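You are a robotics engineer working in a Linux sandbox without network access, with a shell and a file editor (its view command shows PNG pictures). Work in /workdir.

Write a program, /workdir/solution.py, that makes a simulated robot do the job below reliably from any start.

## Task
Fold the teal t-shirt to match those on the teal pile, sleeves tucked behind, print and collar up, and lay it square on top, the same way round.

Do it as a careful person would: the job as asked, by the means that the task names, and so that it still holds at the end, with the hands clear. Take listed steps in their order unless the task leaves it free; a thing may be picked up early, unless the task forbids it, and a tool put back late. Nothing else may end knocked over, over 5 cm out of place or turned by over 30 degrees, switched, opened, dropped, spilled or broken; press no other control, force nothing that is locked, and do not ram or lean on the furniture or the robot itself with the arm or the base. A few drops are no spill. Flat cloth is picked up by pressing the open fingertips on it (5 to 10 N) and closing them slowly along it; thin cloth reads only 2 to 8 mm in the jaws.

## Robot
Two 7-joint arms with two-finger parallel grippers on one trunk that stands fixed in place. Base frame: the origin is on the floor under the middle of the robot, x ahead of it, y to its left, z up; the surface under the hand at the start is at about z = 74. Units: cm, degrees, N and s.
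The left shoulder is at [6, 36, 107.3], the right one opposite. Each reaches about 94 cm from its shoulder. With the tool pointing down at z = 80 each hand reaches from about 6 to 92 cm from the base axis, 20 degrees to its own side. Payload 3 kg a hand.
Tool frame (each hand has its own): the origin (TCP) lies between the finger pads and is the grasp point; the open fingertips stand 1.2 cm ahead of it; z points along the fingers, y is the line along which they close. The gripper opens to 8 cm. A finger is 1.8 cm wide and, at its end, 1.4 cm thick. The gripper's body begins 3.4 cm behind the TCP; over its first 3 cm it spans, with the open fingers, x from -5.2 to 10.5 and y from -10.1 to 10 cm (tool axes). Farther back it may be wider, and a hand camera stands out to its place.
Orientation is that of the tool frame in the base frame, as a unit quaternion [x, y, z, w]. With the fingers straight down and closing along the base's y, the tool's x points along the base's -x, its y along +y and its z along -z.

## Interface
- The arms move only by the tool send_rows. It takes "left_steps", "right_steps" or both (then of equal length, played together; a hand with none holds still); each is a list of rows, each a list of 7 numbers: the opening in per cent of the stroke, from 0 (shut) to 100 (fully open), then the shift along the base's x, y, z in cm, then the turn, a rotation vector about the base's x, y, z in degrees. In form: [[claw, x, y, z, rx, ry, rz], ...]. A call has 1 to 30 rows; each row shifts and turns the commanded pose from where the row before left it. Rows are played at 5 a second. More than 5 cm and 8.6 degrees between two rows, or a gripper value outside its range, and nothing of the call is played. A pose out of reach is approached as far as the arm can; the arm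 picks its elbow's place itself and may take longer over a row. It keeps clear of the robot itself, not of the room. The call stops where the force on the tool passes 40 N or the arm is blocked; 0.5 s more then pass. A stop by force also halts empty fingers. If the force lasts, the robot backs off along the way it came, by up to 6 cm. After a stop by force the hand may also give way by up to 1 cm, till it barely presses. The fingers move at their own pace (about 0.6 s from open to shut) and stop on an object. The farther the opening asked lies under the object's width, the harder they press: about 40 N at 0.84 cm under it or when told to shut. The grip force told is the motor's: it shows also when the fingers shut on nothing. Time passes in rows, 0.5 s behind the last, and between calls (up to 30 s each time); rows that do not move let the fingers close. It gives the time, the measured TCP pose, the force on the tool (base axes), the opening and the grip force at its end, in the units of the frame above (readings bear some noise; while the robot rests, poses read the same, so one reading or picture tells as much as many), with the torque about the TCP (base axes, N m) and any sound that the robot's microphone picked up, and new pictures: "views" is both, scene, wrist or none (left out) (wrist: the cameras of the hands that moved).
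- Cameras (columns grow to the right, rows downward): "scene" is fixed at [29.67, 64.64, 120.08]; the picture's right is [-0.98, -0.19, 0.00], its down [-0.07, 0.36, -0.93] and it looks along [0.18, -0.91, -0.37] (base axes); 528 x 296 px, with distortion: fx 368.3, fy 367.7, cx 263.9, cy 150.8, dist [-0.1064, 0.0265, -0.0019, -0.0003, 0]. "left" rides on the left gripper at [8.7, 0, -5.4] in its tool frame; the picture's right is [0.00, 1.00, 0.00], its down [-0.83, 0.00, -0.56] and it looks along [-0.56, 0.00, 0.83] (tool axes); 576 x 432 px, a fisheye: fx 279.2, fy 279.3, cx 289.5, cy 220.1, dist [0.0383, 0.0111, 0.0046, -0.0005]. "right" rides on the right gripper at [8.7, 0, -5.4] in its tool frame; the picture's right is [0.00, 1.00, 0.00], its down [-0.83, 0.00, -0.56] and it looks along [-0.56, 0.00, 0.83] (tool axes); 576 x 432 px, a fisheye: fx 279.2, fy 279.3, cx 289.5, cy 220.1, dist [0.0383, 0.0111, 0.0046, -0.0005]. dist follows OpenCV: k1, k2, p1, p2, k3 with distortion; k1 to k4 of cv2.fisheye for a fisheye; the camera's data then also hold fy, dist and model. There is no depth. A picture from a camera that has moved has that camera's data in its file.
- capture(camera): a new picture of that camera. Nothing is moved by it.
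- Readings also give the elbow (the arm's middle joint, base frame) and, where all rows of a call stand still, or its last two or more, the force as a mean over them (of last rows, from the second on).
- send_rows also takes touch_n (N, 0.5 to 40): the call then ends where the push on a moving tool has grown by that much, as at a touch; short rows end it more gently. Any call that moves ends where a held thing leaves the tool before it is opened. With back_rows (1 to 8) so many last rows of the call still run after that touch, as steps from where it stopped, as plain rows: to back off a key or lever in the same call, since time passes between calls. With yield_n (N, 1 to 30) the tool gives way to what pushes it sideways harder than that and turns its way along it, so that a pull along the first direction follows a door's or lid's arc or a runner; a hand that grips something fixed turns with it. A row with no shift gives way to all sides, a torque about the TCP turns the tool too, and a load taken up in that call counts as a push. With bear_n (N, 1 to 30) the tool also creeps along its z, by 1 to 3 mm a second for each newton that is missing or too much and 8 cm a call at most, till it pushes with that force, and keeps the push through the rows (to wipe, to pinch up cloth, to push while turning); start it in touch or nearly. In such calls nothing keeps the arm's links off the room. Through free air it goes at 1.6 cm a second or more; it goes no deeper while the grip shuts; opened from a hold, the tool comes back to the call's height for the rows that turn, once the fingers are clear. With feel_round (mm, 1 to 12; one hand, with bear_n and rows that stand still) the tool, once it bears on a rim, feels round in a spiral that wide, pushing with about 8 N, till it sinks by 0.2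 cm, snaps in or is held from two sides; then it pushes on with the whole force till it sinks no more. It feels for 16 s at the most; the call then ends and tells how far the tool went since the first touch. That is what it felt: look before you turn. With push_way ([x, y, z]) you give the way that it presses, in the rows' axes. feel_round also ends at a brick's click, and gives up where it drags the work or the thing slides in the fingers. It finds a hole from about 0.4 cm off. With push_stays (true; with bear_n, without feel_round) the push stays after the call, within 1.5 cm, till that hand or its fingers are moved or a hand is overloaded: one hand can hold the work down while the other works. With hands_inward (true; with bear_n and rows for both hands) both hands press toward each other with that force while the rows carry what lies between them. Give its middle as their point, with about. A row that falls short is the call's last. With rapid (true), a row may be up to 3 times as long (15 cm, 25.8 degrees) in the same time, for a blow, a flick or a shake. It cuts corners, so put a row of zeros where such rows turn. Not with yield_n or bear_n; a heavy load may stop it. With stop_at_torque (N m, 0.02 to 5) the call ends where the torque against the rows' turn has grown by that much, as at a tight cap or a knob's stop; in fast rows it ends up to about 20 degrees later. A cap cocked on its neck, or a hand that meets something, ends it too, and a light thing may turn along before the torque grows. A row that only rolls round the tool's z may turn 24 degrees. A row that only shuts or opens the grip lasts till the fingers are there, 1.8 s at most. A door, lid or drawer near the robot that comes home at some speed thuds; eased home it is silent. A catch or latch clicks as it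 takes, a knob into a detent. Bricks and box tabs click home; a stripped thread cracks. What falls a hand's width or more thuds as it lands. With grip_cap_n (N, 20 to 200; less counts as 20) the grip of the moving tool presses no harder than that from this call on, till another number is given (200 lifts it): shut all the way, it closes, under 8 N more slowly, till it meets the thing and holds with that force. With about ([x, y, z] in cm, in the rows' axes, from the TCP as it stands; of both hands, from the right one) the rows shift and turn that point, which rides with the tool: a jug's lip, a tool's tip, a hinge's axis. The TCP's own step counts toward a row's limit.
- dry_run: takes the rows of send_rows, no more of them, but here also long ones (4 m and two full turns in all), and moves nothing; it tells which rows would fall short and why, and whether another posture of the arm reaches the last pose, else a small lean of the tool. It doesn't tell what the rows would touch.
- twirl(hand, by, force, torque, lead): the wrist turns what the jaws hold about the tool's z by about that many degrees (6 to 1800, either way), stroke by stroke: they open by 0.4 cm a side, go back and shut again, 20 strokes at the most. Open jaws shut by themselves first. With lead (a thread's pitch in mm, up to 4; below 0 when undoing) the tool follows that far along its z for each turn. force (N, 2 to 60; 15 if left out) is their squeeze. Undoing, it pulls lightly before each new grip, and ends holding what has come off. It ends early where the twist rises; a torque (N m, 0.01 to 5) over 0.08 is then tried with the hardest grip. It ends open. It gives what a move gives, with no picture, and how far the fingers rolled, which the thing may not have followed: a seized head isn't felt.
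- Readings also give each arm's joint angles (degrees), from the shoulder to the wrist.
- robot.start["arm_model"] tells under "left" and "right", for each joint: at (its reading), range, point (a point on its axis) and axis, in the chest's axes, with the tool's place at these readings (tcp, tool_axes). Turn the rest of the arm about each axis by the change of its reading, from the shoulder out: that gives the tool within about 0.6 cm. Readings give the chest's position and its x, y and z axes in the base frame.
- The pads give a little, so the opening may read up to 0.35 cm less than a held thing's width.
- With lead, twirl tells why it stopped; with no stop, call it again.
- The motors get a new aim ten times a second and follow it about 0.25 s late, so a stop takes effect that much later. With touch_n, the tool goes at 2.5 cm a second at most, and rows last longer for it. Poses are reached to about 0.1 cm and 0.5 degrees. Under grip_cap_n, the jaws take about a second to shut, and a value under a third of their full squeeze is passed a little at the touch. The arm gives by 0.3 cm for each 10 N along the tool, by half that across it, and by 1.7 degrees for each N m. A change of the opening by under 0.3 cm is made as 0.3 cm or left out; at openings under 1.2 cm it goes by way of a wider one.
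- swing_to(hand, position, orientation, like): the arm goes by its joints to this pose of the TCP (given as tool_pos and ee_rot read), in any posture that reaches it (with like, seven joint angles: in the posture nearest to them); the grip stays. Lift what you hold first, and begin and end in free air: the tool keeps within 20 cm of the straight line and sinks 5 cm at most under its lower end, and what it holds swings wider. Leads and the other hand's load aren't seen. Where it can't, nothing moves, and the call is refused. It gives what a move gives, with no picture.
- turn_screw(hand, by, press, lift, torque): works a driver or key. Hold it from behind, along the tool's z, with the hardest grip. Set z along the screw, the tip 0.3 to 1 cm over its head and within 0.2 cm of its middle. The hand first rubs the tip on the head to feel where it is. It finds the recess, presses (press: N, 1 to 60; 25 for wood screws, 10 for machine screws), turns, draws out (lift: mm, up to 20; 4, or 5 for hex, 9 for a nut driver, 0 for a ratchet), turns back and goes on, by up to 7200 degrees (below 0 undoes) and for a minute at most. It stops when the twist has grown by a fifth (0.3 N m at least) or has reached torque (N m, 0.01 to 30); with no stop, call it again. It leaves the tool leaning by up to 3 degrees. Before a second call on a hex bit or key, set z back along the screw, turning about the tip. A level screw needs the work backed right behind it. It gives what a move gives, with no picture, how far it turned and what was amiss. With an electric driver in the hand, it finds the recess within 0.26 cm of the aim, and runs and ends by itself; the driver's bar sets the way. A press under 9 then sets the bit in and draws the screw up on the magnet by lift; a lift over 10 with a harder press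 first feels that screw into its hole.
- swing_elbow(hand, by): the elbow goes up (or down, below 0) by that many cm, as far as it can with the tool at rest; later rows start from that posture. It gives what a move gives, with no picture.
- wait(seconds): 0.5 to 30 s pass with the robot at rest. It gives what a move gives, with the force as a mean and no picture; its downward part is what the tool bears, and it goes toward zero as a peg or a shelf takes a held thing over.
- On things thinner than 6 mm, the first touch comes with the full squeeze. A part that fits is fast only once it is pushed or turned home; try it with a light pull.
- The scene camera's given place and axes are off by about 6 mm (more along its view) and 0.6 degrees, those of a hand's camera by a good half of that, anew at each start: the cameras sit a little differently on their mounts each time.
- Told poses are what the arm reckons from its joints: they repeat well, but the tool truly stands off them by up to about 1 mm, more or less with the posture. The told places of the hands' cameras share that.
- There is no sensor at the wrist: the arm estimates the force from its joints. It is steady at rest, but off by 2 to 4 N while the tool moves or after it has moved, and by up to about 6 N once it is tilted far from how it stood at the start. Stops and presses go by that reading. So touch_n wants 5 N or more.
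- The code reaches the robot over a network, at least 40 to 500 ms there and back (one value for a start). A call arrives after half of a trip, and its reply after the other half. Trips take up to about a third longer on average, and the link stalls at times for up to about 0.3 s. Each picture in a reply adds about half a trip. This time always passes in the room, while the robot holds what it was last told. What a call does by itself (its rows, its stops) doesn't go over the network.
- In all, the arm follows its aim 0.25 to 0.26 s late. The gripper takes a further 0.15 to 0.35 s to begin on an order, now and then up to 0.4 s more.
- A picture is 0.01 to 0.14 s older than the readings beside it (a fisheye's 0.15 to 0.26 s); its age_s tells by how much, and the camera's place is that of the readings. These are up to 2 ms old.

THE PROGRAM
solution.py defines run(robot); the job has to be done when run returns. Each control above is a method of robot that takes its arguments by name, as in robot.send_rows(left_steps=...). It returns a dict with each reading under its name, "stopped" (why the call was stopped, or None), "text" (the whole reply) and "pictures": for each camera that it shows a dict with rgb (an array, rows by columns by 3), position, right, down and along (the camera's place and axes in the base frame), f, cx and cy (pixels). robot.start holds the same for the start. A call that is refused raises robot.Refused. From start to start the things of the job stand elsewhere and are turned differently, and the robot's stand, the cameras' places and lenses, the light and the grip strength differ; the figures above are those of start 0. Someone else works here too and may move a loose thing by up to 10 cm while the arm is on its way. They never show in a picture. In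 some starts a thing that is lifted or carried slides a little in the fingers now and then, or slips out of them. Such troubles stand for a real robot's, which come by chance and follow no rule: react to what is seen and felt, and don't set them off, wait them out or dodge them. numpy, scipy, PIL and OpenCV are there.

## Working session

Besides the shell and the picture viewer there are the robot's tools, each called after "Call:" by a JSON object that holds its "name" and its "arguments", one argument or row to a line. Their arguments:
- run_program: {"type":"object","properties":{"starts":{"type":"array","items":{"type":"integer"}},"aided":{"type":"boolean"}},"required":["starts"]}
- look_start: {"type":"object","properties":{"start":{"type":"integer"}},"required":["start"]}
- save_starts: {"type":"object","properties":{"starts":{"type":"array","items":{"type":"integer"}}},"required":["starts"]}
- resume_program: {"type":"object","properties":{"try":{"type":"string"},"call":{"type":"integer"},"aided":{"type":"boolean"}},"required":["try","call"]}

Start 0 reads:
time_s: 0.0
left_tool_pos: [50.99, 19.96, 104.81]
left_ee_rot: [-0.001, 1.0, 0.0, -0.001]
left_wrist_force: [0.0, 0.0, 0.0]
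left_wrist_torque: [0.0, 0.0, 0.0]
left_grip_width: 8.0
left_grip_force: 0.2
left_joint angles: [13.9, -10.3, 5.5, 133.8, 1.3, 56.6, 18.7]
left_elbow: [8.1, 34.69, 139.89]
right_tool_pos: [49.86, -23.36, 106.41]
right_ee_rot: [0.0, 1.0, 0.0, 0.0]
right_wrist_force: [0.0, 0.0, 0.0]
right_wrist_torque: [0.0, 0.0, 0.0]
right_grip_width: 8.0
right_grip_force: 0.0
right_joint angles: [7.6, -15.3, 8.0, 136.3, 2.5, 58.8, 14.1]
right_elbow: [5.4, -34.89, 139.93]
chest position: [-0.0, -0.0, 107.29]
chest axes: [[1.0, 0.0004, 0.0], [-0.0004, 1.0, 0.0], [0.0, 0.0, 1.0]]
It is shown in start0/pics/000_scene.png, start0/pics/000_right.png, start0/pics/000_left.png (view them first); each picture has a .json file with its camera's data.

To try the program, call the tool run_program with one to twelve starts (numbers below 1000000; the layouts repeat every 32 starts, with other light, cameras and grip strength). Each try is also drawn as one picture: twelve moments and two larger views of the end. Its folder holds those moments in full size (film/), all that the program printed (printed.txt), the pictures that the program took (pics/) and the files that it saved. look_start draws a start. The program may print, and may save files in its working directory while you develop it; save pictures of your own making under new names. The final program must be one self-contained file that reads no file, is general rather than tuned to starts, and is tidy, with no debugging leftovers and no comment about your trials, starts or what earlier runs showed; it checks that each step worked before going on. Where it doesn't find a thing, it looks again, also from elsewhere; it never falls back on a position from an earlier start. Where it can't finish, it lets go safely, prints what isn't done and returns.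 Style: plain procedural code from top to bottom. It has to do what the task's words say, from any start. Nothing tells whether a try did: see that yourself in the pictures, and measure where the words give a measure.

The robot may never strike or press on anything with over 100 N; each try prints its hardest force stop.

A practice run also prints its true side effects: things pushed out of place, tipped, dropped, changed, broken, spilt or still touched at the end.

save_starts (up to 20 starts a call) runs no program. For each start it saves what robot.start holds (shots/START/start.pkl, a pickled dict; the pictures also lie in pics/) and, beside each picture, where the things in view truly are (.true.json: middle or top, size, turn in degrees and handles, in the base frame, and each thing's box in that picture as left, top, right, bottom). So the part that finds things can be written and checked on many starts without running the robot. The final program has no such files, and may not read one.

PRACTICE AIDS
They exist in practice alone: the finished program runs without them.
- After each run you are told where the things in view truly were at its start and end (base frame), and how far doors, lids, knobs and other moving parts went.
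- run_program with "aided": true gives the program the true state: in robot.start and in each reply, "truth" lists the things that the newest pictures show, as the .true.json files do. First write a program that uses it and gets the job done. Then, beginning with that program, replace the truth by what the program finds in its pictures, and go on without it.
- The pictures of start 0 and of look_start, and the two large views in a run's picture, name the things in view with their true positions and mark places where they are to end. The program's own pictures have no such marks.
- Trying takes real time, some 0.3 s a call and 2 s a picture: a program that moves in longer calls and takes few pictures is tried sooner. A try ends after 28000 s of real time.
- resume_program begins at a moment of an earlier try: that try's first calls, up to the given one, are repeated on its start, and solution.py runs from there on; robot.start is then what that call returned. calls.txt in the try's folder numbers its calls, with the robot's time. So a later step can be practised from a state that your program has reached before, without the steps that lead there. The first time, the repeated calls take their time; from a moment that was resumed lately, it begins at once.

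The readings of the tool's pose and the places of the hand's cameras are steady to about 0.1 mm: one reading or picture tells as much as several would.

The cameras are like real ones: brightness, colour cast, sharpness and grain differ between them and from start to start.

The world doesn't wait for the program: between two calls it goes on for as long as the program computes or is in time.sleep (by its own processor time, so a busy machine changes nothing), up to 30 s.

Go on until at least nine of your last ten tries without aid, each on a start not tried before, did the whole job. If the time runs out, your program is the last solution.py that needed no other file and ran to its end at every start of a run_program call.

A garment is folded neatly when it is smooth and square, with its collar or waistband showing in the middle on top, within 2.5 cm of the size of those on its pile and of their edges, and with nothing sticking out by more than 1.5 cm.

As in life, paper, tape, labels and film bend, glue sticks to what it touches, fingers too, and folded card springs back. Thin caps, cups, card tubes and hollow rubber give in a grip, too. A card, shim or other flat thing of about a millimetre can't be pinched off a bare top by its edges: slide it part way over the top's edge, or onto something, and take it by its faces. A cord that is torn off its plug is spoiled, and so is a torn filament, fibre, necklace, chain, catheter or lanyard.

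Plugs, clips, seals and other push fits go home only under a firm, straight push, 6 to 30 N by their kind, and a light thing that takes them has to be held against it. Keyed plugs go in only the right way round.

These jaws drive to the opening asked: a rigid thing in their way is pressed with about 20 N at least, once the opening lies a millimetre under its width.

```bash
cd /workdir; ls -laR . | head -50; cat start0/pics/*.json; nproc; free -g; python3 -c "import cv2, numpy, scipy; print(cv2.__version__, numpy.__version__, scipy.__version__)"
```

```text
.:
total 16
drwxr-xr-x  4 agent agent 4096 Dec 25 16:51 .
drwxr-xr-x 22 root  root  4096 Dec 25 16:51 ..
drwxr-xr-x  2 agent agent 4096 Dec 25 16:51 pics
drwxr-xr-x  3 agent agent 4096 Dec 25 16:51 start0

./pics:
total 8
drwxr-xr-x 2 agent agent 4096 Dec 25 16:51 .
drwxr-xr-x 4 agent agent 4096 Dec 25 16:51 ..

./start0:
total 12
drwxr-xr-x 3 agent agent 4096 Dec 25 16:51 .
drwxr-xr-x 4 agent agent 4096 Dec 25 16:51 ..
drwxr-xr-x 2 agent agent 4096 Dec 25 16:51 pics

./start0/pics:
total 780
drwxr-xr-x 2 agent agent   4096 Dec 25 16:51 .
drwxr-xr-x 3 agent agent   4096 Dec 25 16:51 ..
-rw-r--r-- 1 agent agent    268 Jan  1  1970 000_left.json
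-rw-r--r-- 1 agent agent 350421 Jan  1  1970 000_left.png
-rw-r--r-- 1 agent agent    267 Jan  1  1970 000_right.json
-rw-r--r-- 1 agent agent 261216 Jan  1  1970 000_right.png
-rw-r--r-- 1 agent agent    276 Jan  1  1970 000_scene.json
-rw-r--r-- 1 agent agent 161097 Jan  1  1970 000_scene.png
{"position": [42.4, 19.91, 110.17], "right": [-0.0025, 1.0, 0.0003], "down": [0.8275, 0.0019, 0.5615], "along": [0.5615, 0.0017, -0.8275], "f": 279.2, "cx": 289.5, "cy": 220.1, "fy": 279.3, "dist": [0.0383, 0.0111, 0.0046, -0.0005], "model": "fisheye", "age_s": 0.193}{"position": [41.21, -23.35, 111.73], "right": [-0.002, 1.0, 0.0008], "down": [0.826, 0.0012, 0.5637], "along": [0.5637, 0.0019, -0.826], "f": 279.2, "cx": 289.5, "cy": 220.1, "fy": 279.3, "dist": [0.0383, 0.0111, 0.0046, -0.0005], "model": "fisheye", "age_s": 0.182}{"position": [29.67, 64.64, 120.08], "right": [-0.981, -0.1939, 0.0], "down": [-0.0717, 0.3629, -0.9291], "along": [0.1802, -0.9114, -0.3699], "f": 368.3, "cx": 263.9, "cy": 150.8, "fy": 367.7, "dist": [-0.1064, 0.0265, -0.0019, -0.0003, 0], "model": "radial", "age_s": 0.024}2
               total        used        free      shared  buff/cache   available
Mem:               3           0           3           0           0           3
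Swap:              0           0           0
4.12.0 2.3.5 1.16.1
```

View /workdir/start0/pics/000_scene.png

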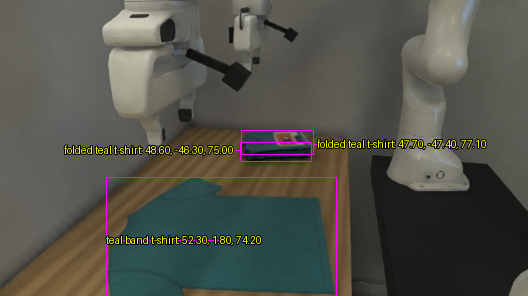

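View /workdir/start0/pics/000_right.png

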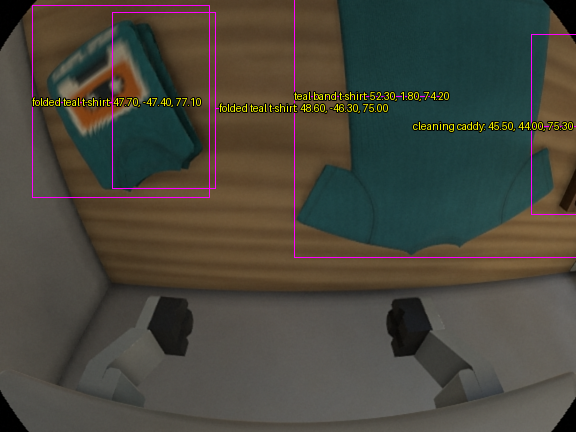

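View /workdir/start0/pics/000_left.png

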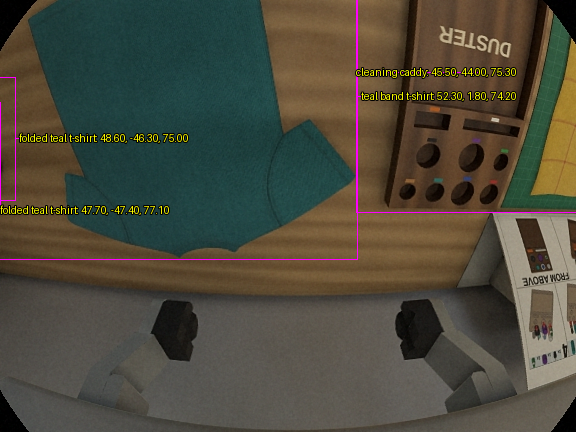

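Call:
{"name": "save_starts", "arguments": {
  "starts": [0,1,2,3,4,5,6,7,8,9,10,11,12,13,14,15]
}}

```text
shots/0: start.pkl, pics/000_scene.true.json, pics/000_right.true.json, pics/000_left.true.json
shots/1: start.pkl, pics/000_scene.true.json, pics/000_right.true.json, pics/000_left.true.json
shots/2: start.pkl, pics/000_scene.true.json, pics/000_right.true.json, pics/000_left.true.json
shots/3: start.pkl, pics/000_scene.true.json, pics/000_right.true.json, pics/000_left.true.json
shots/4: start.pkl, pics/000_scene.true.json, pics/000_right.true.json, pics/000_left.true.json
shots/5: start.pkl, pics/000_scene.true.json, pics/000_right.true.json, pics/000_left.true.json
shots/6: start.pkl, pics/000_scene.true.json, pics/000_right.true.json, pics/000_left.true.json
shots/7: start.pkl, pics/000_scene.true.json, pics/000_right.true.json, pics/000_left.true.json
shots/8: start.pkl, pics/000_scene.true.json, pics/000_right.true.json, pics/000_left.true.json
shots/9: start.pkl, pics/000_scene.true.json, pics/000_right.true.json, pics/000_left.true.json
shots/10: start.pkl, pics/000_scene.true.json, pics/000_right.true.json, pics/000_left.true.json
shots/11: start.pkl, pics/000_scene.true.json, pics/000_right.true.json, pics/000_left.true.json
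shots/12: start.pkl, pics/000_scene.true.json, pics/000_right.true.json, pics/000_left.true.json
shots/13: start.pkl, pics/000_scene.true.json, pics/000_right.true.json, pics/000_left.true.json
shots/14: start.pkl, pics/000_scene.true.json, pics/000_right.true.json, pics/000_left.true.json
shots/15: start.pkl, pics/000_scene.true.json, pics/000_right.true.json, pics/000_left.true.json
```

Call:
{"name": "look_start", "arguments": {
  "start": 1
}}

```text
time_s: 0.0
left_tool_pos: [47.14, 21.16, 107.11]
left_ee_rot: [0.0, 1.0, 0.0, 0.0]
left_wrist_force: [0.0, 0.0, 0.0]
left_wrist_torque: [0.0, 0.0, 0.0]
left_grip_width: 8.0
left_grip_force: 0.0
left_joint angles: [11.6, -19.1, 7.7, 138.9, 2.9, 60.0, 17.5]
left_elbow: [3.2, 35.4, 139.78]
right_tool_pos: [48.9, -25.82, 104.34]
right_ee_rot: [0.0, 1.0, 0.0, 0.0]
right_wrist_force: [0.0, 0.0, 0.0]
right_wrist_torque: [0.0, 0.0, 0.0]
right_grip_width: 8.0
right_grip_force: 0.1
right_joint angles: [6.1, -16.6, 7.0, 140.9, 2.4, 55.7, 11.4]
right_elbow: [4.7, -35.11, 139.9]
chest position: [-0.02, 0.01, 107.3]
chest axes: [[1.0, 0.0004, 0.0], [-0.0004, 1.0, 0.0], [0.0, 0.0, 1.0]]
pictures: runs/002_start1/pics/000_scene.png, runs/002_start1/pics/000_right.png, runs/002_start1/pics/000_left.png
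```

```bash
cd /workdir; for s in 0 1 2 3; do cat shots/$s/pics/000_right.true.json; echo; cat shots/$s/pics/000_left.true.json; echo; done; python3 -c "
import pickle
d=pickle.load(open('shots/0/start.pkl','rb'))
for k,v in d.items():
    if k=='pictures':
        for c,p in v.items(): print(c,{a:(b if a!='rgb' else b.shape) for a,b in p.items()})
    else: print(k,':',v)
"
python3 -c "
import cv2,numpy as np
for g in range(2):
  rows=[]
  for s in range(g*8,g*8+8):
    a=[cv2.imread(f'shots/{s}/pics/000_{c}.png') for c in ('scene','right','left')]
    a=[cv2.resize(x,(int(x.shape[1]*240/x.shape[0]),240),interpolation=cv2.INTER_AREA) for x in a]
    r=np.hstack(a); r=cv2.resize(r,(1000,225)); cv2.putText(r,str(s),(5,20),0,0.7,(0,255,255),2); rows.append(r)
  cv2.imwrite(f'pics/ov{g}.png',np.hstack([np.vstack(rows[:4]),np.vstack(rows[4:])]))
"
```

```text
{"time_s": 0.0, "things": [{"name": "teal band t-shirt", "centre": [52.3, 1.8, 74.2], "corners": [[27.0, 14.9, 74.2], [31.8, -18.1, 74.2], [67.4, -21.5, 74.3], [60.0, 28.5, 74.3]], "top_z": 74.8, "own_corners": [[31.8, -18.1, 74.2], [27.0, 14.9, 74.2], [60.0, 28.5, 74.3], [67.4, -21.5, 74.3]], "lies_open": 1.0, "neck": [72.4, 4.8, 74.2], "box": [294, -61, 593, 257]}, {"name": "folded teal t-shirt", "centre": [47.7, -47.4, 77.1], "size": [18.9, 22.9, 2.1], "yaw": -72.0, "tilt": 0, "foot_top_z": [76.1, 78.2], "box": [32, 5, 209, 197]}, {"name": "cleaning caddy", "centre": [45.5, 44.0, 75.3], "size": [20.0, 34.7, 2.6], "yaw": -90.0, "tilt": 0, "foot_top_z": [74.0, 76.6], "box": [531, 34, 630, 214]}, {"name": "folded teal t-shirt", "centre": [48.6, -46.3, 75.0], "size": [18.9, 22.9, 2.1], "yaw": -74.0, "tilt": 0, "foot_top_z": [73.8, 76.2], "box": [112, 12, 215, 188]}]}
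{"time_s": 0.0, "things": [{"name": "teal band t-shirt", "centre": [52.3, 1.8, 74.2], "corners": [[27.0, 14.9, 74.2], [31.8, -18.1, 74.2], [67.4, -21.5, 74.3], [60.0, 28.5, 74.3]], "top_z": 74.8, "own_corners": [[31.8, -18.1, 74.2], [27.0, 14.9, 74.2], [60.0, 28.5, 74.3], [67.4, -21.5, 74.3]], "lies_open": 1.0, "neck": [72.4, 4.8, 74.2], "box": [-6, -72, 357, 259]}, {"name": "folded teal t-shirt", "centre": [47.7, -47.4, 77.1], "size": [18.9, 22.9, 2.1], "yaw": -72.0, "tilt": 0, "foot_top_z": [76.1, 78.2], "box": [-51, 102, 0, 202]}, {"name": "cleaning caddy", "centre": [45.5, 44.0, 75.3], "size": [20.0, 34.7, 2.6], "yaw": -90.0, "tilt": 0, "foot_top_z": [74.0, 76.6], "box": [356, -69, 600, 212]}, {"name": "folded teal t-shirt", "centre": [48.6, -46.3, 75.0], "size": [18.9, 22.9, 2.1], "yaw": -74.0, "tilt": 0, "foot_top_z": [73.8, 76.2], "box": [-51, 77, 15, 200]}]}
{"time_s": 0.0, "things": [{"name": "teal band t-shirt", "centre": [57.4, 4.4, 74.2], "corners": [[32.5, -9.5, 74.2], [66.0, -21.9, 74.3], [71.7, 28.2, 74.3], [36.3, 23.6, 74.2]], "top_z": 74.9, "own_corners": [[32.5, -9.5, 74.2], [36.3, 23.6, 74.2], [71.7, 28.2, 74.3], [66.0, -21.9, 74.3]], "lies_open": 1.0, "neck": [77.6, 2.2, 74.2], "box": [305, -16, 606, 287]}, {"name": "folded teal t-shirt", "centre": [50.7, -40.5, 77.1], "size": [18.9, 22.9, 2.1], "yaw": -65.0, "tilt": 0, "foot_top_z": [76.1, 78.2], "box": [77, 27, 268, 220]}, {"name": "folded teal t-shirt", "centre": [51.4, -39.9, 75.0], "size": [18.9, 22.9, 2.1], "yaw": -67.0, "tilt": 0, "foot_top_z": [73.8, 76.2], "box": [174, 31, 273, 192]}, {"name": "cleaning caddy", "centre": [45.5, 49.0, 75.3], "size": [20.0, 34.7, 2.6], "yaw": -90.0, "tilt": 0, "foot_top_z": [74.0, 76.6], "box": [571, 105, 630, 220]}]}
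{"time_s": 0.0, "things": [{"name": "teal band t-shirt", "centre": [57.4, 4.4, 74.2], "corners": [[32.5, -9.5, 74.2], [66.0, -21.9, 74.3], [71.7, 28.2, 74.3], [36.3, 23.6, 74.2]], "top_z": 74.9, "own_corners": [[32.5, -9.5, 74.2], [36.3, 23.6, 74.2], [71.7, 28.2, 74.3], [66.0, -21.9, 74.3]], "lies_open": 1.0, "neck": [77.6, 2.2, 74.2], "box": [57, 8, 332, 282]}, {"name": "folded teal t-shirt", "centre": [50.7, -40.5, 77.1], "size": [18.9, 22.9, 2.1], "yaw": -65.0, "tilt": 0, "foot_top_z": [76.1, 78.2], "box": [-51, 83, 42, 219]}, {"name": "folded teal t-shirt", "centre": [51.4, -39.9, 75.0], "size": [18.9, 22.9, 2.1], "yaw": -67.0, "tilt": 0, "foot_top_z": [73.8, 76.2], "box": [-35, 82, 52, 216]}, {"name": "cleaning caddy", "centre": [45.5, 49.0, 75.3], "size": [20.0, 34.7, 2.6], "yaw": -90.0, "tilt": 0, "foot_top_z": [74.0, 76.6], "box": [370, -24, 582, 221]}]}
{"time_s": 0.0, "things": [{"name": "teal band t-shirt", "centre": [54.9, 1.9, 74.2], "corners": [[29.5, -11.0, 74.2], [62.4, -24.8, 74.3], [70.1, 25.1, 74.3], [34.6, 21.9, 74.2]], "top_z": 74.8, "own_corners": [[29.5, -11.0, 74.2], [34.6, 21.9, 74.2], [70.1, 25.1, 74.3], [62.4, -24.8, 74.3]], "lies_open": 1.0, "neck": [74.9, -1.2, 74.2], "box": [248, -49, 605, 293]}, {"name": "folded teal t-shirt", "centre": [44.0, -42.3, 77.1], "size": [18.9, 22.9, 2.1], "yaw": -97.0, "tilt": 0, "foot_top_z": [76.1, 78.2], "box": [0, -22, 192, 198]}, {"name": "cleaning caddy", "centre": [45.6, 49.0, 75.3], "size": [20.0, 34.7, 2.6], "yaw": -90.0, "tilt": 0, "foot_top_z": [74.0, 76.6], "box": [569, 112, 630, 233]}, {"name": "folded teal t-shirt", "centre": [45.0, -42.6, 75.0], "size": [18.9, 22.9, 2.1], "yaw": -99.0, "tilt": 0, "foot_top_z": [73.8, 76.2], "box": [132, 6, 194, 189]}]}
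{"time_s": 0.0, "things": [{"name": "teal band t-shirt", "centre": [54.9, 1.9, 74.2], "corners": [[29.5, -11.0, 74.2], [62.4, -24.8, 74.3], [70.1, 25.1, 74.3], [34.6, 21.9, 74.2]], "top_z": 74.8, "own_corners": [[29.5, -11.0, 74.2], [34.6, 21.9, 74.2], [70.1, 25.1, 74.3], [62.4, -24.8, 74.3]], "lies_open": 1.0, "neck": [74.9, -1.2, 74.2], "box": [-50, -84, 297, 299]}, {"name": "folded teal t-shirt", "centre": [44.0, -42.3, 77.1], "size": [18.9, 22.9, 2.1], "yaw": -97.0, "tilt": 0, "foot_top_z": [76.1, 78.2]}, {"name": "cleaning caddy", "centre": [45.6, 49.0, 75.3], "size": [20.0, 34.7, 2.6], "yaw": -90.0, "tilt": 0, "foot_top_z": [74.0, 76.6], "box": [355, -109, 630, 234]}, {"name": "folded teal t-shirt", "centre": [45.0, -42.6, 75.0], "size": [18.9, 22.9, 2.1], "yaw": -99.0, "tilt": 0, "foot_top_z": [73.8, 76.2], "box": [-51, 160, -37, 197]}]}
{"time_s": 0.0, "things": [{"name": "teal band t-shirt", "centre": [53.7, 6.5, 74.2], "corners": [[27.1, 16.7, 74.2], [35.5, -15.5, 74.2], [71.2, -15.0, 74.3], [58.4, 33.8, 74.3]], "top_z": 74.8, "own_corners": [[35.5, -15.5, 74.2], [27.1, 16.7, 74.2], [58.4, 33.8, 74.3], [71.2, -15.0, 74.3]], "lies_open": 1.0, "neck": [73.3, 11.6, 74.2], "box": [333, -87, 629, 284]}, {"name": "folded teal t-shirt", "centre": [43.5, -38.2, 77.1], "size": [18.9, 22.9, 2.1], "yaw": -103.0, "tilt": 0, "foot_top_z": [76.1, 78.2], "box": [43, -76, 267, 181]}, {"name": "folded teal t-shirt", "centre": [44.4, -38.2, 75.0], "size": [18.9, 22.9, 2.1], "yaw": -105.0, "tilt": 0, "foot_top_z": [73.8, 76.2], "box": [204, -24, 274, 170]}, {"name": "cleaning caddy", "centre": [45.5, 49.0, 75.3], "size": [20.0, 34.7, 2.6], "yaw": -90.0, "tilt": 0, "foot_top_z": [74.0, 76.6], "box": [600, 162, 630, 223]}]}
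{"time_s": 0.0, "things": [{"name": "teal band t-shirt", "centre": [53.7, 6.5, 74.2], "corners": [[27.1, 16.7, 74.2], [35.5, -15.5, 74.2], [71.2, -15.0, 74.3], [58.4, 33.8, 74.3]], "top_z": 74.8, "own_corners": [[35.5, -15.5, 74.2], [27.1, 16.7, 74.2], [58.4, 33.8, 74.3], [71.2, -15.0, 74.3]], "lies_open": 1.0, "neck": [73.3, 11.6, 74.2], "box": [-31, -118, 380, 209]}, {"name": "folded teal t-shirt", "centre": [43.5, -38.2, 77.1], "size": [18.9, 22.9, 2.1], "yaw": -103.0, "tilt": 0, "foot_top_z": [76.1, 78.2], "box": [-43, 53, -8, 122]}, {"name": "folded teal t-shirt", "centre": [44.4, -38.2, 75.0], "size": [18.9, 22.9, 2.1], "yaw": -105.0, "tilt": 0, "foot_top_z": [73.8, 76.2], "box": [-44, 16, 14, 126]}, {"name": "cleaning caddy", "centre": [45.5, 49.0, 75.3], "size": [20.0, 34.7, 2.6], "yaw": -90.0, "tilt": 0, "foot_top_z": [74.0, 76.6], "box": [358, -117, 621, 162]}]}
stopped : None
text : time_s: 0.0
left_tool_pos: [50.99, 19.96, 104.81]
left_ee_rot: [-0.001, 1.0, 0.0, -0.001]
left_wrist_force: [0.0, 0.0, 0.0]
left_wrist_torque: [0.0, 0.0, 0.0]
left_grip_width: 8.0
left_grip_force: 0.2
left_joint angles: [13.9, -10.3, 5.5, 133.8, 1.3, 56.6, 18.7]
left_elbow: [8.1, 34.69, 139.89]
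right_tool_pos: [49.86, -23.36, 106.41]
right_ee_rot: [0.0, 1.0, 0.0, 0.0]
right_wrist_force: [0.0, 0.0, 0.0]
right_wrist_torque: [0.0, 0.0, 0.0]
right_grip_width: 8.0
right_grip_force: 0.0
right_joint angles: [7.6, -15.3, 8.0, 136.3, 2.5, 58.8, 14.1]
right_elbow: [5.4, -34.89, 139.93]
chest position: [-0.0, -0.0, 107.29]
chest axes: [[1.0, 0.0004, 0.0], [-0.0004, 1.0, 0.0], [0.0, 0.0, 1.0]]
time_s : 0.0
left_tool_pos : [50.99, 19.96, 104.81]
left_ee_rot : [-0.001, 1.0, 0.0, -0.001]
left_wrist_force : [0.0, 0.0, 0.0]
left_wrist_torque : [0.0, 0.0, 0.0]
left_grip_width : 8.0
left_grip_force : 0.2
left_joint angles : [13.9, -10.3, 5.5, 133.8, 1.3, 56.6, 18.7]
left_elbow : [8.1, 34.69, 139.89]
right_tool_pos : [49.86, -23.36, 106.41]
right_ee_rot : [0.0, 1.0, 0.0, 0.0]
right_wrist_force : [0.0, 0.0, 0.0]
right_wrist_torque : [0.0, 0.0, 0.0]
right_grip_width : 8.0
right_grip_force : 0.0
right_joint angles : [7.6, -15.3, 8.0, 136.3, 2.5, 58.8, 14.1]
right_elbow : [5.4, -34.89, 139.93]
chest position : [-0.0, -0.0, 107.29]
chest axes : [[1.0, 0.0004, 0.0], [-0.0004, 1.0, 0.0], [0.0, 0.0, 1.0]]
scene {'position': array([ 29.67,  64.64, 120.08]), 'right': array([-0.981 , -0.1939,  0.    ]), 'down': array([-0.0717,  0.3629, -0.9291]), 'along': array([ 0.1802, -0.9114, -0.3699]), 'f': 368.3, 'cx': 263.9, 'cy': 150.8, 'fy': 367.7, 'dist': array([-0.1064,  0.0265, -0.0019, -0.0003,  0.    ]), 'model': 'radial', 'age_s': 0.024, 'rgb': (296, 528, 3)}
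right {'position': array([ 41.21, -23.35, 111.73]), 'right': array([-2.e-03,  1.e+00,  8.e-04]), 'down': array([0.826 , 0.0012, 0.5637]), 'along': array([ 0.5637,  0.0019, -0.826 ]), 'f': 279.2, 'cx': 289.5, 'cy': 220.1, 'fy': 279.3, 'dist': array([ 0.0383,  0.0111,  0.0046, -0.0005]), 'model': 'fisheye', 'age_s': 0.182, 'rgb': (432, 576, 3)}
left {'position': array([ 42.4 ,  19.91, 110.17]), 'right': array([-2.5e-03,  1.0e+00,  3.0e-04]), 'down': array([0.8275, 0.0019, 0.5615]), 'along': array([ 0.5615,  0.0017, -0.8275]), 'f': 279.2, 'cx': 289.5, 'cy': 220.1, 'fy': 279.3, 'dist': array([ 0.0383,  0.0111,  0.0046, -0.0005]), 'model': 'fisheye', 'age_s': 0.193, 'rgb': (432, 576, 3)}
arm_model : {'left': {'at': [13.95, -10.33, 5.51, 133.84, 1.27, 56.57, 18.71], 'range': [[-164.0, 164.0], [-99.0, 99.0], [-164.0, 164.0], [6.0, 174.0], [-164.0, 164.0], [-33.0, 179.0], [-209.0, 119.0]], 'point': [[6.0, 36.0, 0.0], [6.0, 36.0, 0.0], [0.5, 37.37, 31.09], [8.15, 34.65, 32.56], [42.72, 22.76, 18.21], [42.72, 22.76, 18.21], [51.03, 19.93, 7.49]], 'axis': [[0.0, 0.0, -1.0], [0.2411, 0.9705, 0.0], [0.1741, -0.0432, -0.9838], [0.3316, 0.9432, 0.0172], [-0.7893, 0.2674, 0.5527], [0.3201, 0.9474, -0.0013], [0.0025, 0.0005, 1.0]], 'slides': [False, False, False, False, False, False, False], 'tcp': [51.01, 19.93, -2.51], 'tool_axes': [[-1.0, -0.0007, 0.0025], [-0.0007, 1.0, -0.0005], [-0.0025, -0.0005, -1.0]]}, 'right': {'at': [7.64, -15.26, 8.04, 136.33, 2.48, 58.81, 14.12], 'range': [[-164.0, 164.0], [-99.0, 99.0], [-164.0, 164.0], [6.0, 174.0], [-164.0, 164.0], [-33.0, 179.0], [-209.0, 119.0]], 'point': [[6.0, -36.0, 0.0], [6.0, -36.0, 0.0], [-2.25, -37.11, 30.49], [5.41, -34.92, 32.64], [41.32, -25.52, 19.81], [41.32, -25.52, 19.81], [49.86, -23.37, 9.11]], 'axis': [[0.0, 0.0, 1.0],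 [-0.1329, 0.9911, 0.0], [-0.2609, -0.035, 0.9647], [-0.2652, 0.9635, -0.0368], [0.8297, 0.2086, -0.5178], [-0.2437, 0.9698, 0.0002], [0.0001, 0.0002, -1.0]], 'slides': [False, False, False, False, False, False, False], 'tcp': [49.86, -23.37, -0.89], 'tool_axes': [[-1.0, 0.0003, -0.0001], [0.0003, 1.0, 0.0002], [0.0001, 0.0002, -1.0]]}}
```

View /workdir/pics/ov0.png

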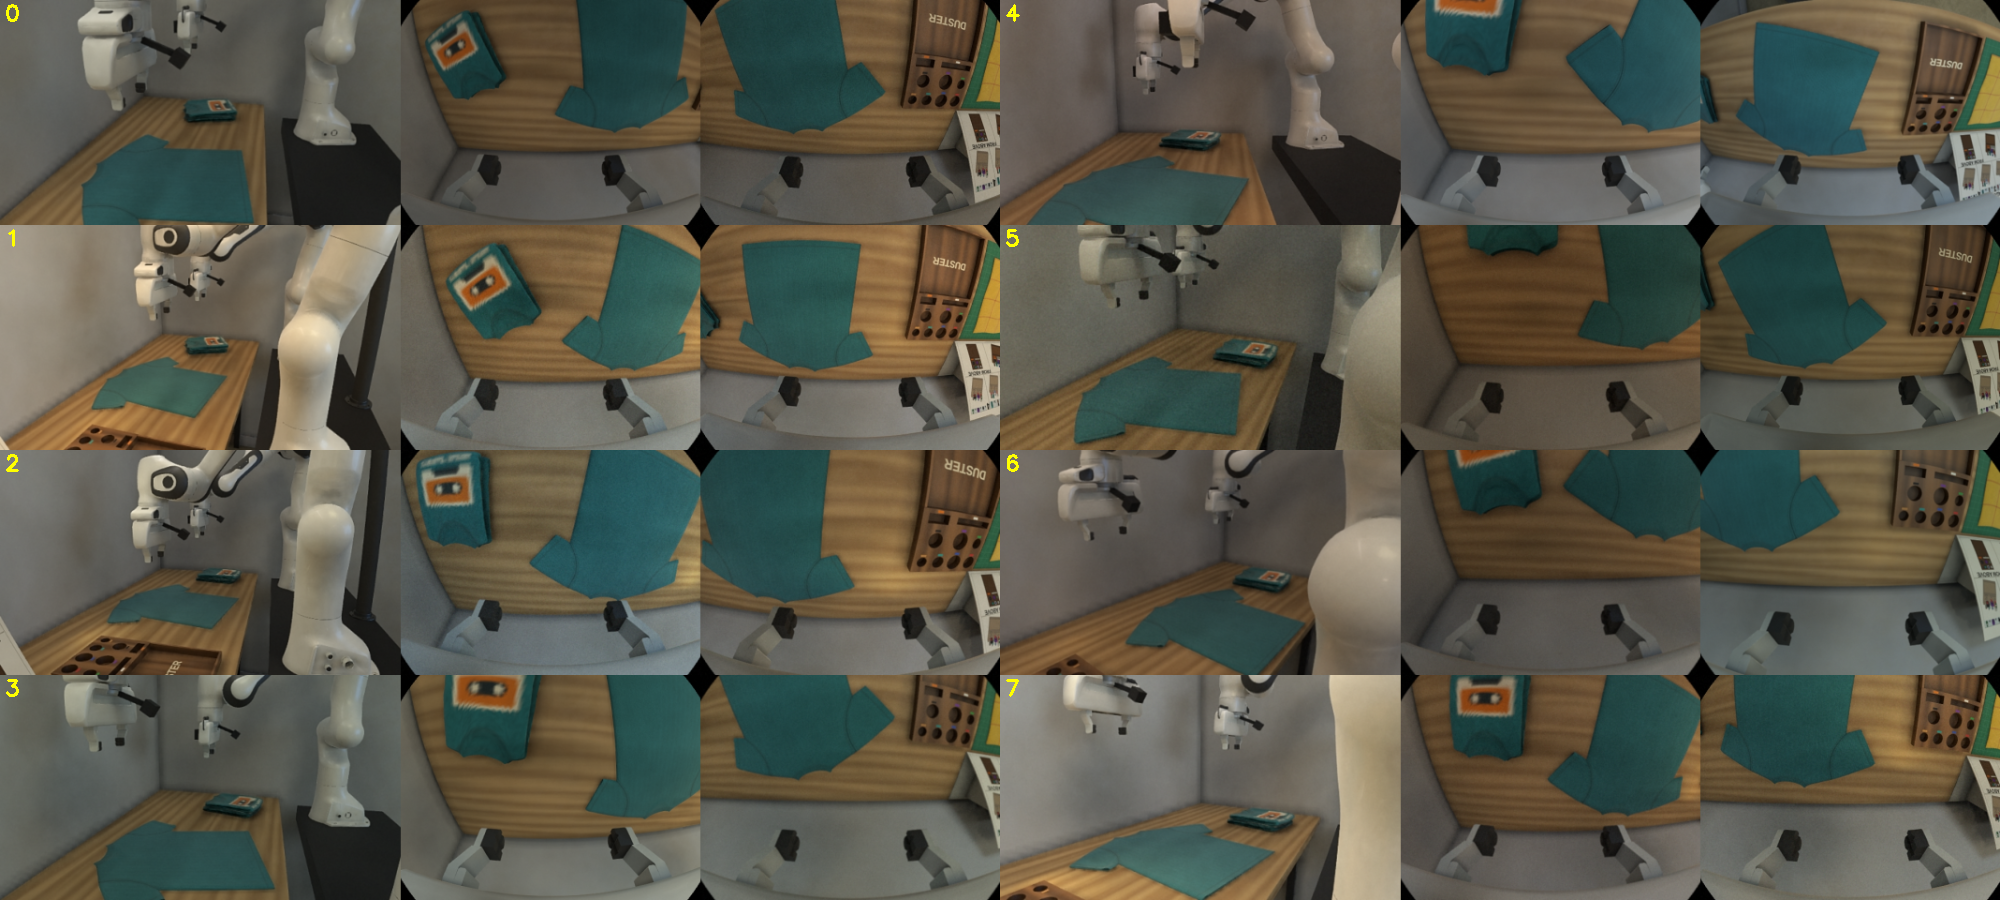

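View /workdir/pics/ov1.png

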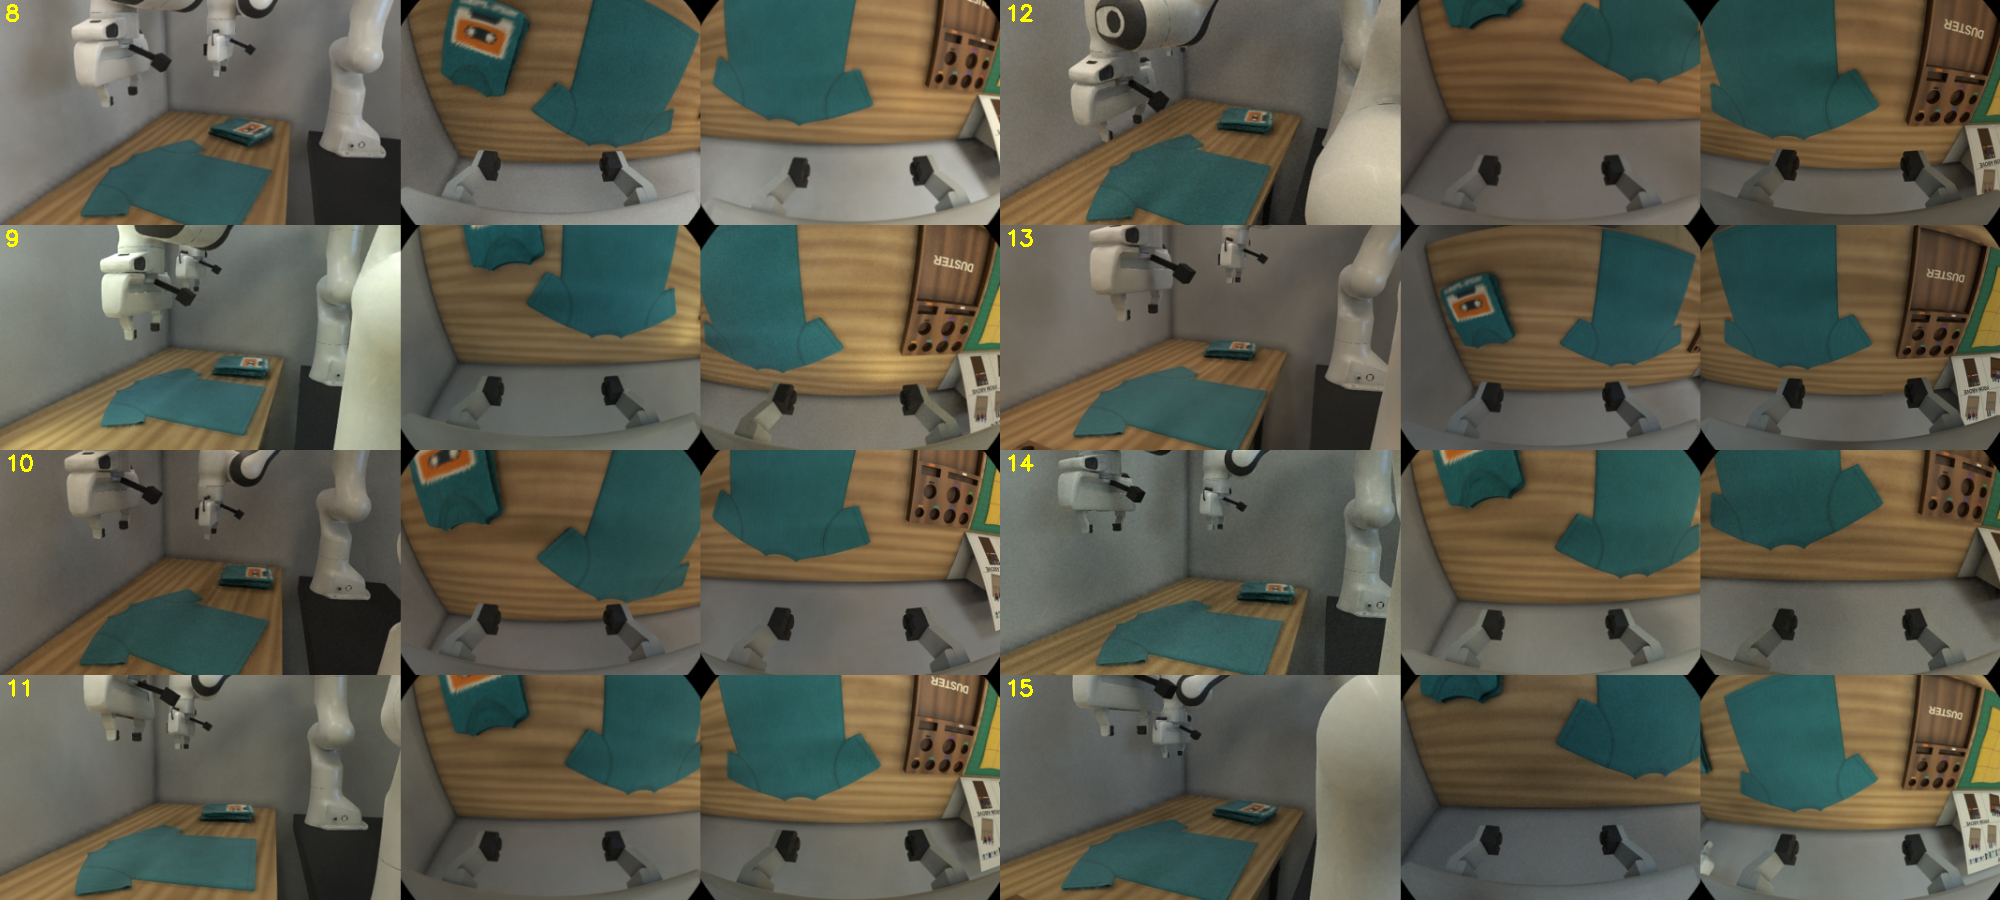

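```bash
cd /workdir; python3 -c "
import json,numpy as np,pickle
for s in range(16):
    T={}
    for c in ('scene','right','left'):
        for t in json.load(open(f'shots/{s}/pics/000_{c}.true.json'))['things']:
            T[(t['name'],t['centre'][2])]=t
    sh=[t for k,t in T.items() if 'band' in k[0]][0]
    oc=np.array(sh['own_corners']); hm=(oc[0]+oc[1])/2; n=np.array(sh['neck'])
    d=n-hm
    print(s,'hem',hm[:2].round(1),'neck',n[:2],'ang %.1f len %.1f hemw %.1f span %.1f'%(np.degrees(np.arctan2(d[1],d[0])),np.linalg.norm(d),np.linalg.norm(oc[0]-oc[1]),np.linalg.norm(oc[2]-oc[3])),[(t['centre'],t['size'],t['yaw']) for k,t in T.items() if 'folded' in k[0]],[(k[0],t['centre']) for k,t in T.items() if 'teal' not in k[0]])
    d=pickle.load(open(f'shots/{s}/start.pkl','rb')); print('    ',d['left_tool_pos'],d['right_tool_pos'],d['chest position'],d['arm_model']['left']['point'][0],d['pictures']['scene']['position'])
"

```

```text
0 hem [29.4 -1.6] neck [72.4  4.8] ang 8.5 len 43.5 hemw 33.3 span 50.5 [([47.7, -47.4, 77.1], [18.9, 22.9, 2.1], -72.0), ([48.6, -46.3, 75.0], [18.9, 22.9, 2.1], -74.0)] [('cleaning caddy', [45.5, 44.0, 75.3])]
     [50.99, 19.96, 104.81] [49.86, -23.36, 106.41] [-0.0, -0.0, 107.29] [6.0, 36.0, 0.0] [ 29.67  64.64 120.08]
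1 hem [34.4  7. ] neck [77.6  2.2] ang -6.4 len 43.5 hemw 33.3 span 50.4 [([50.7, -40.5, 77.1], [18.9, 22.9, 2.1], -65.0), ([51.4, -39.9, 75.0], [18.9, 22.9, 2.1], -67.0)] [('cleaning caddy', [45.5, 49.0, 75.3])]
     [47.14, 21.16, 107.11] [48.9, -25.82, 104.34] [-0.02, 0.01, 107.3] [6.0, 36.0, 0.0] [ 12.51  96.36 124.87]
2 hem [32.   5.4] neck [74.9 -1.2] ang -8.8 len 43.4 hemw 33.3 span 50.5 [([44.0, -42.3, 77.1], [18.9, 22.9, 2.1], -97.0), ([45.0, -42.6, 75.0], [18.9, 22.9, 2.1], -99.0)] [('cleaning caddy', [45.6, 49.0, 75.3])]
     [51.46, 24.91, 97.77] [48.66, -19.32, 100.38] [-0.02, -0.0, 107.31] [6.0, 36.0, 0.0] [ 18.11 103.21 112.56]
3 hem [31.3  0.6] neck [73.3 11.6] ang 14.7 len 43.4 hemw 33.3 span 50.5 [([43.5, -38.2, 77.1], [18.9, 22.9, 2.1], -103.0), ([44.4, -38.2, 75.0], [18.9, 22.9, 2.1], -105.0)] [('cleaning caddy', [45.5, 49.0, 75.3])]
     [62.33, 23.11, 106.82] [51.46, -25.32, 99.14] [-0.0, 0.01, 107.3] [6.0, 36.0, 0.0] [ 31.5   73.27 112.04]
4 hem [37.1 18. ] neck [78.5  5. ] ang -17.4 len 43.4 hemw 33.3 span 50.5 [([51.9, -34.7, 77.1], [18.9, 22.9, 2.1], -106.0), ([52.9, -34.6, 75.0], [18.9, 22.9, 2.1], -109.0)] [('cleaning caddy', [50.5, 54.0, 75.3])]
     [45.14, 26.39, 105.45] [64.4, -19.75, 97.31] [0.0, 0.0, 107.28] [6.0, 36.0, 0.0] [ 40.28  75.3  103.26]
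5 hem [33.4 -2.5] neck [75.5  8.4] ang 14.5 len 43.4 hemw 33.3 span 50.5 [([40.5, -34.1, 77.1], [18.9, 22.9, 2.1], -92.0), ([41.5, -34.0, 75.0], [18.9, 22.9, 2.1], -95.0)] [('cleaning caddy', [45.6, 49.0, 75.3])]
     [49.67, 20.78, 104.88] [60.16, -26.09, 102.16] [-0.01, -0.01, 107.3] [6.0, 36.0, 0.0] [ 15.16  63.33 114.03]
6 hem [25.6  6.4] neck [69.1  5. ] ang -1.8 len 43.5 hemw 33.3 span 50.5 [([52.2, -35.4, 77.1], [18.9, 22.9, 2.1], -84.0), ([53.4, -34.6, 75.0], [18.9, 22.9, 2.1], -87.0)] [('cleaning caddy', [45.5, 54.0, 75.3])]
     [59.9, 33.7, 105.1] [65.13, -23.3, 101.65] [-0.0, 0.01, 107.31] [6.0, 36.0, 0.0] [  5.24  70.02 116.07]
7 hem [32.1  8.2] neck [75.1  2. ] ang -8.3 len 43.5 hemw 33.2 span 50.5 [([43.4, -36.1, 77.1], [18.9, 22.9, 2.1], -99.0), ([44.4, -36.4, 75.0], [18.9, 22.9, 2.1], -101.0)] [('cleaning caddy', [45.5, 49.0, 75.3])]
     [60.82, 22.28, 107.18] [49.87, -21.39, 103.65] [-0.0, 0.01, 107.28] [6.0, 36.0, 0.0] [  9.58  67.7  103.28]
8 hem [31.5  5.5] neck [74.3 -2. ] ang -9.9 len 43.5 hemw 33.3 span 50.6 [([42.8, -37.0, 77.1], [18.9, 22.9, 2.1], -114.0), ([43.7, -36.6, 75.0], [18.9, 22.9, 2.1], -117.0)] [('cleaning caddy', [45.6, 49.0, 75.3])]
     [58.38, 19.93, 102.84] [47.66, -20.36, 102.22] [-0.0, -0.01, 107.3] [6.0, 36.0, 0.0] [ 26.48  66.28 115.62]
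9 hem [27.7 -1.7] neck [71.1 -2.5] ang -1.1 len 43.4 hemw 33.3 span 50.4 [([39.2, -33.1, 77.1], [18.9, 22.9, 2.1], -83.0), ([40.4, -32.2, 75.0], [18.9, 22.9, 2.1], -86.0)] [('cleaning caddy', [45.5, 49.0, 75.3])]
     [47.16, 25.26, 99.96] [55.62, -21.23, 106.84] [-0.01, -0.01, 107.28] [6.0, 36.0, 0.0] [ 17.33  71.73 109.63]
10 hem [31.2 11.5] neck [73.7  2.3] ang -12.2 len 43.4 hemw 33.4 span 50.5 [([38.8, -37.0, 77.1], [18.9, 22.9, 2.1], -86.0), ([40.0, -36.3, 75.0], [18.9, 22.9, 2.1], -89.0)] [('cleaning caddy', [45.5, 49.0, 75.3])]
     [60.87, 23.94, 106.08] [49.68, -17.53, 97.55] [-0.0, -0.01, 107.31] [6.0, 36.0, 0.0] [ 29.41  72.84 115.68]
11 hem [29.2  5. ] neck [72.6  7. ] ang 2.7 len 43.4 hemw 33.3 span 50.5 [([43.8, -38.0, 77.1], [18.9, 22.9, 2.1], -82.0), ([44.9, -37.0, 75.0], [18.9, 22.9, 2.1], -85.0)] [('cleaning caddy', [45.5, 49.0, 75.3])]
     [53.62, 24.35, 104.99] [57.55, -22.69, 103.23] [-0.02, 0.01, 107.3] [6.0, 36.0, 0.0] [ 25.93  73.16 102.44]
12 hem [25.6  4.5] neck [69.   5.7] ang 1.6 len 43.4 hemw 33.3 span 50.4 [([43.9, -39.9, 77.1], [18.9, 22.9, 2.1], -79.0), ([45.0, -38.6, 75.0], [18.9, 22.9, 2.1], -82.0)] [('cleaning caddy', [45.5, 49.0, 75.3])]
     [49.44, 24.58, 97.85] [65.74, -22.84, 105.4] [-0.01, 0.01, 107.29] [6.0, 36.0, 0.0] [ 11.77  64.66 121.01]
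13 hem [29.9  0.8] neck [73.3  0.3] ang -0.7 len 43.4 hemw 33.3 span 50.5 [([52.0, -49.9, 77.1], [18.9, 22.9, 2.1], -80.0), ([53.1, -48.7, 75.0], [18.9, 22.9, 2.1], -83.0)] [('cleaning caddy', [50.6, 44.0, 75.3])]
     [48.59, 20.89, 101.95] [45.07, -28.18, 106.69] [-0.01, -0.0, 107.3] [6.0, 36.0, 0.0] [ 18.8   63.13 108.18]
14 hem [28.2  2.9] neck [71.7  4.3] ang 1.8 len 43.5 hemw 33.2 span 50.4 [([39.3, -38.9, 77.1], [18.9, 22.9, 2.1], -81.0), ([40.4, -37.8, 75.0], [18.9, 22.9, 2.1], -83.0)] [('cleaning caddy', [45.5, 49.0, 75.3])]
     [63.77, 22.3, 103.31] [54.6, -22.48, 102.18] [-0.0, 0.02, 107.29] [6.0, 36.0, 0.0] [ 18.76  69.73 105.03]
15 hem [29.6  6.5] neck [72.8 11.1] ang 6.1 len 43.4 hemw 33.4 span 50.5 [([44.1, -34.3, 77.1], [18.9, 22.9, 2.1], -99.0), ([45.1, -34.6, 75.0], [18.9, 22.9, 2.1], -101.0)] [('cleaning caddy', [45.6, 54.0, 75.3])]
     [46.84, 27.31, 107.79] [66.05, -16.89, 99.04] [-0.02, -0.03, 107.31] [6.0, 36.0, 0.0] [  9.35  68.26 108.53]
```

```bash
mkdir -p /workdir/dev; cd /workdir/dev; cat > lib.py <<'EOF'
import time
import numpy as np
import cv2
from scipy.spatial.transform import Rotation as Rot

DOWN = Rot.from_quat([0, 1, 0, 0])
S = {}


def note(r):
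    for k, v in r.items():
        if k not in ('pictures', 'text'):
            S[k] = v
    return r


def pos(h):
    return np.array(S[h + '_tool_pos'], float)


def rot(h):
    return Rot.from_quat(S[h + '_ee_rot'])


def pose(yaw=0.0, pitch=0.0, roll=0.0):
    """pitch>0: fingers lean toward the camera side (camera looks more straight down)"""
    return Rot.from_euler('z', yaw, degrees=True) * Rot.from_euler('y', pitch, degrees=True) * Rot.from_euler('x', roll, degrees=True) * DOWN


CLAW = {'left': 100.0, 'right': 100.0}


def play(robot, paths, views=None, **kw):
    """paths: hand -> list of (pos, Rot, claw)"""
    n = len(next(iter(paths.values())))
    r = None
    prev = {h: (pos(h), rot(h)) for h in paths}
    for i in range(0, n, 30):
        args = {}
        for h, p in paths.items():
            rows = []
            p0, r0 = prev[h]
            for p1, r1, c in p[i:i + 30]:
                rows.append([float(c)] + [float(v) for v in (np.array(p1) - p0)] + [float(v) for v in (r1 * r0.inv()).as_rotvec(degrees=True)])
                p0, r0 = np.array(p1, float), r1
                CLAW[h] = c
            prev[h] = (p0, r0)
            args[h + '_steps'] = rows
        if views and i + 30 >= n:
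            args['views'] = views
        r = note(robot.send_rows(**args, **kw))
        if r['stopped']:
            print('STOPPED', r['stopped'])
            break
    return r


def move(robot, goals, step=4.0, turn=8.0, views=None, **kw):
    """goals: hand -> (pos, Rot or None, claw or None)"""
    n = 1
    for h, (p, q, c) in goals.items():
        n = max(n, int(np.ceil(np.linalg.norm(np.array(p) - pos(h)) / step)))
        if q is not None:
            n = max(n, int(np.ceil(np.degrees((q * rot(h).inv()).magnitude()) / turn)))
    paths = {}
    for h, (p, q, c) in goals.items():
        p0, r0 = pos(h), rot(h)
        d = (q * r0.inv()).as_rotvec() if q is not None else np.zeros(3)
        paths[h] = [(p0 + (np.array(p) - p0) * k / n, Rot.from_rotvec(d * k / n) * r0, CLAW[h] if c is None else c) for k in range(1, n + 1)]
    return play(robot, paths, views=views, **kw)


def show(tag=''):
    print(tag, 't=%.1f' % S['time_s'], *['%s p=%s F=%s w=%.2f g=%.0f' % (h[0], S[h + '_tool_pos'], S[h + '_wrist_force'], S[h + '_grip_width'], S[h + '_grip_force']) for h in ('left', 'right')], 'wall %.0f' % (time.time() - T0))


def truth(r, name):
    return [t for t in r['truth'] if name in t['name']]

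T0 = time.time()
EOF
cat > e1.py <<'EOF'

def run(robot):
    note(robot.start)
    print(robot.start['truth'])
    r = move(robot, {'left': ([40, 5, 118], pose(0, 25), 100), 'right': ([38, -44, 108], pose(0, 25), 100)}, views='both')
    print(r['text']); show()
    r = move(robot, {'left': ([33, 12, 78], pose(0), 60), 'right': ([20, -20, 95], pose(90), 100)}, views='both')
    show()
    r = move(robot, {'left': ([33, 12, 74.5], None, 60)}, step=0.4, touch_n=5, views='wrist')
    print(r['text']); show()
    r = note(robot.send_rows(left_steps=[[60,0,0,0,0,0,0]]*3+[[c,0,0,0,0,0,0] for c in np.linspace(60,0,12)]+[[0,0,0,0,0,0,0]]*2, bear_n=7, views='both'))
    CLAW['left']=0
    print(r['text']); show()
    r = move(robot, {'left': (pos('left')+[0,0,6], None, 0)}, step=1, views='both')
    robot.capture(camera='right')
    print(r['text']); show()
    print(r['truth'])
EOF
cat lib.py e1.py > ../solution.py
```

```text
(no output)
```

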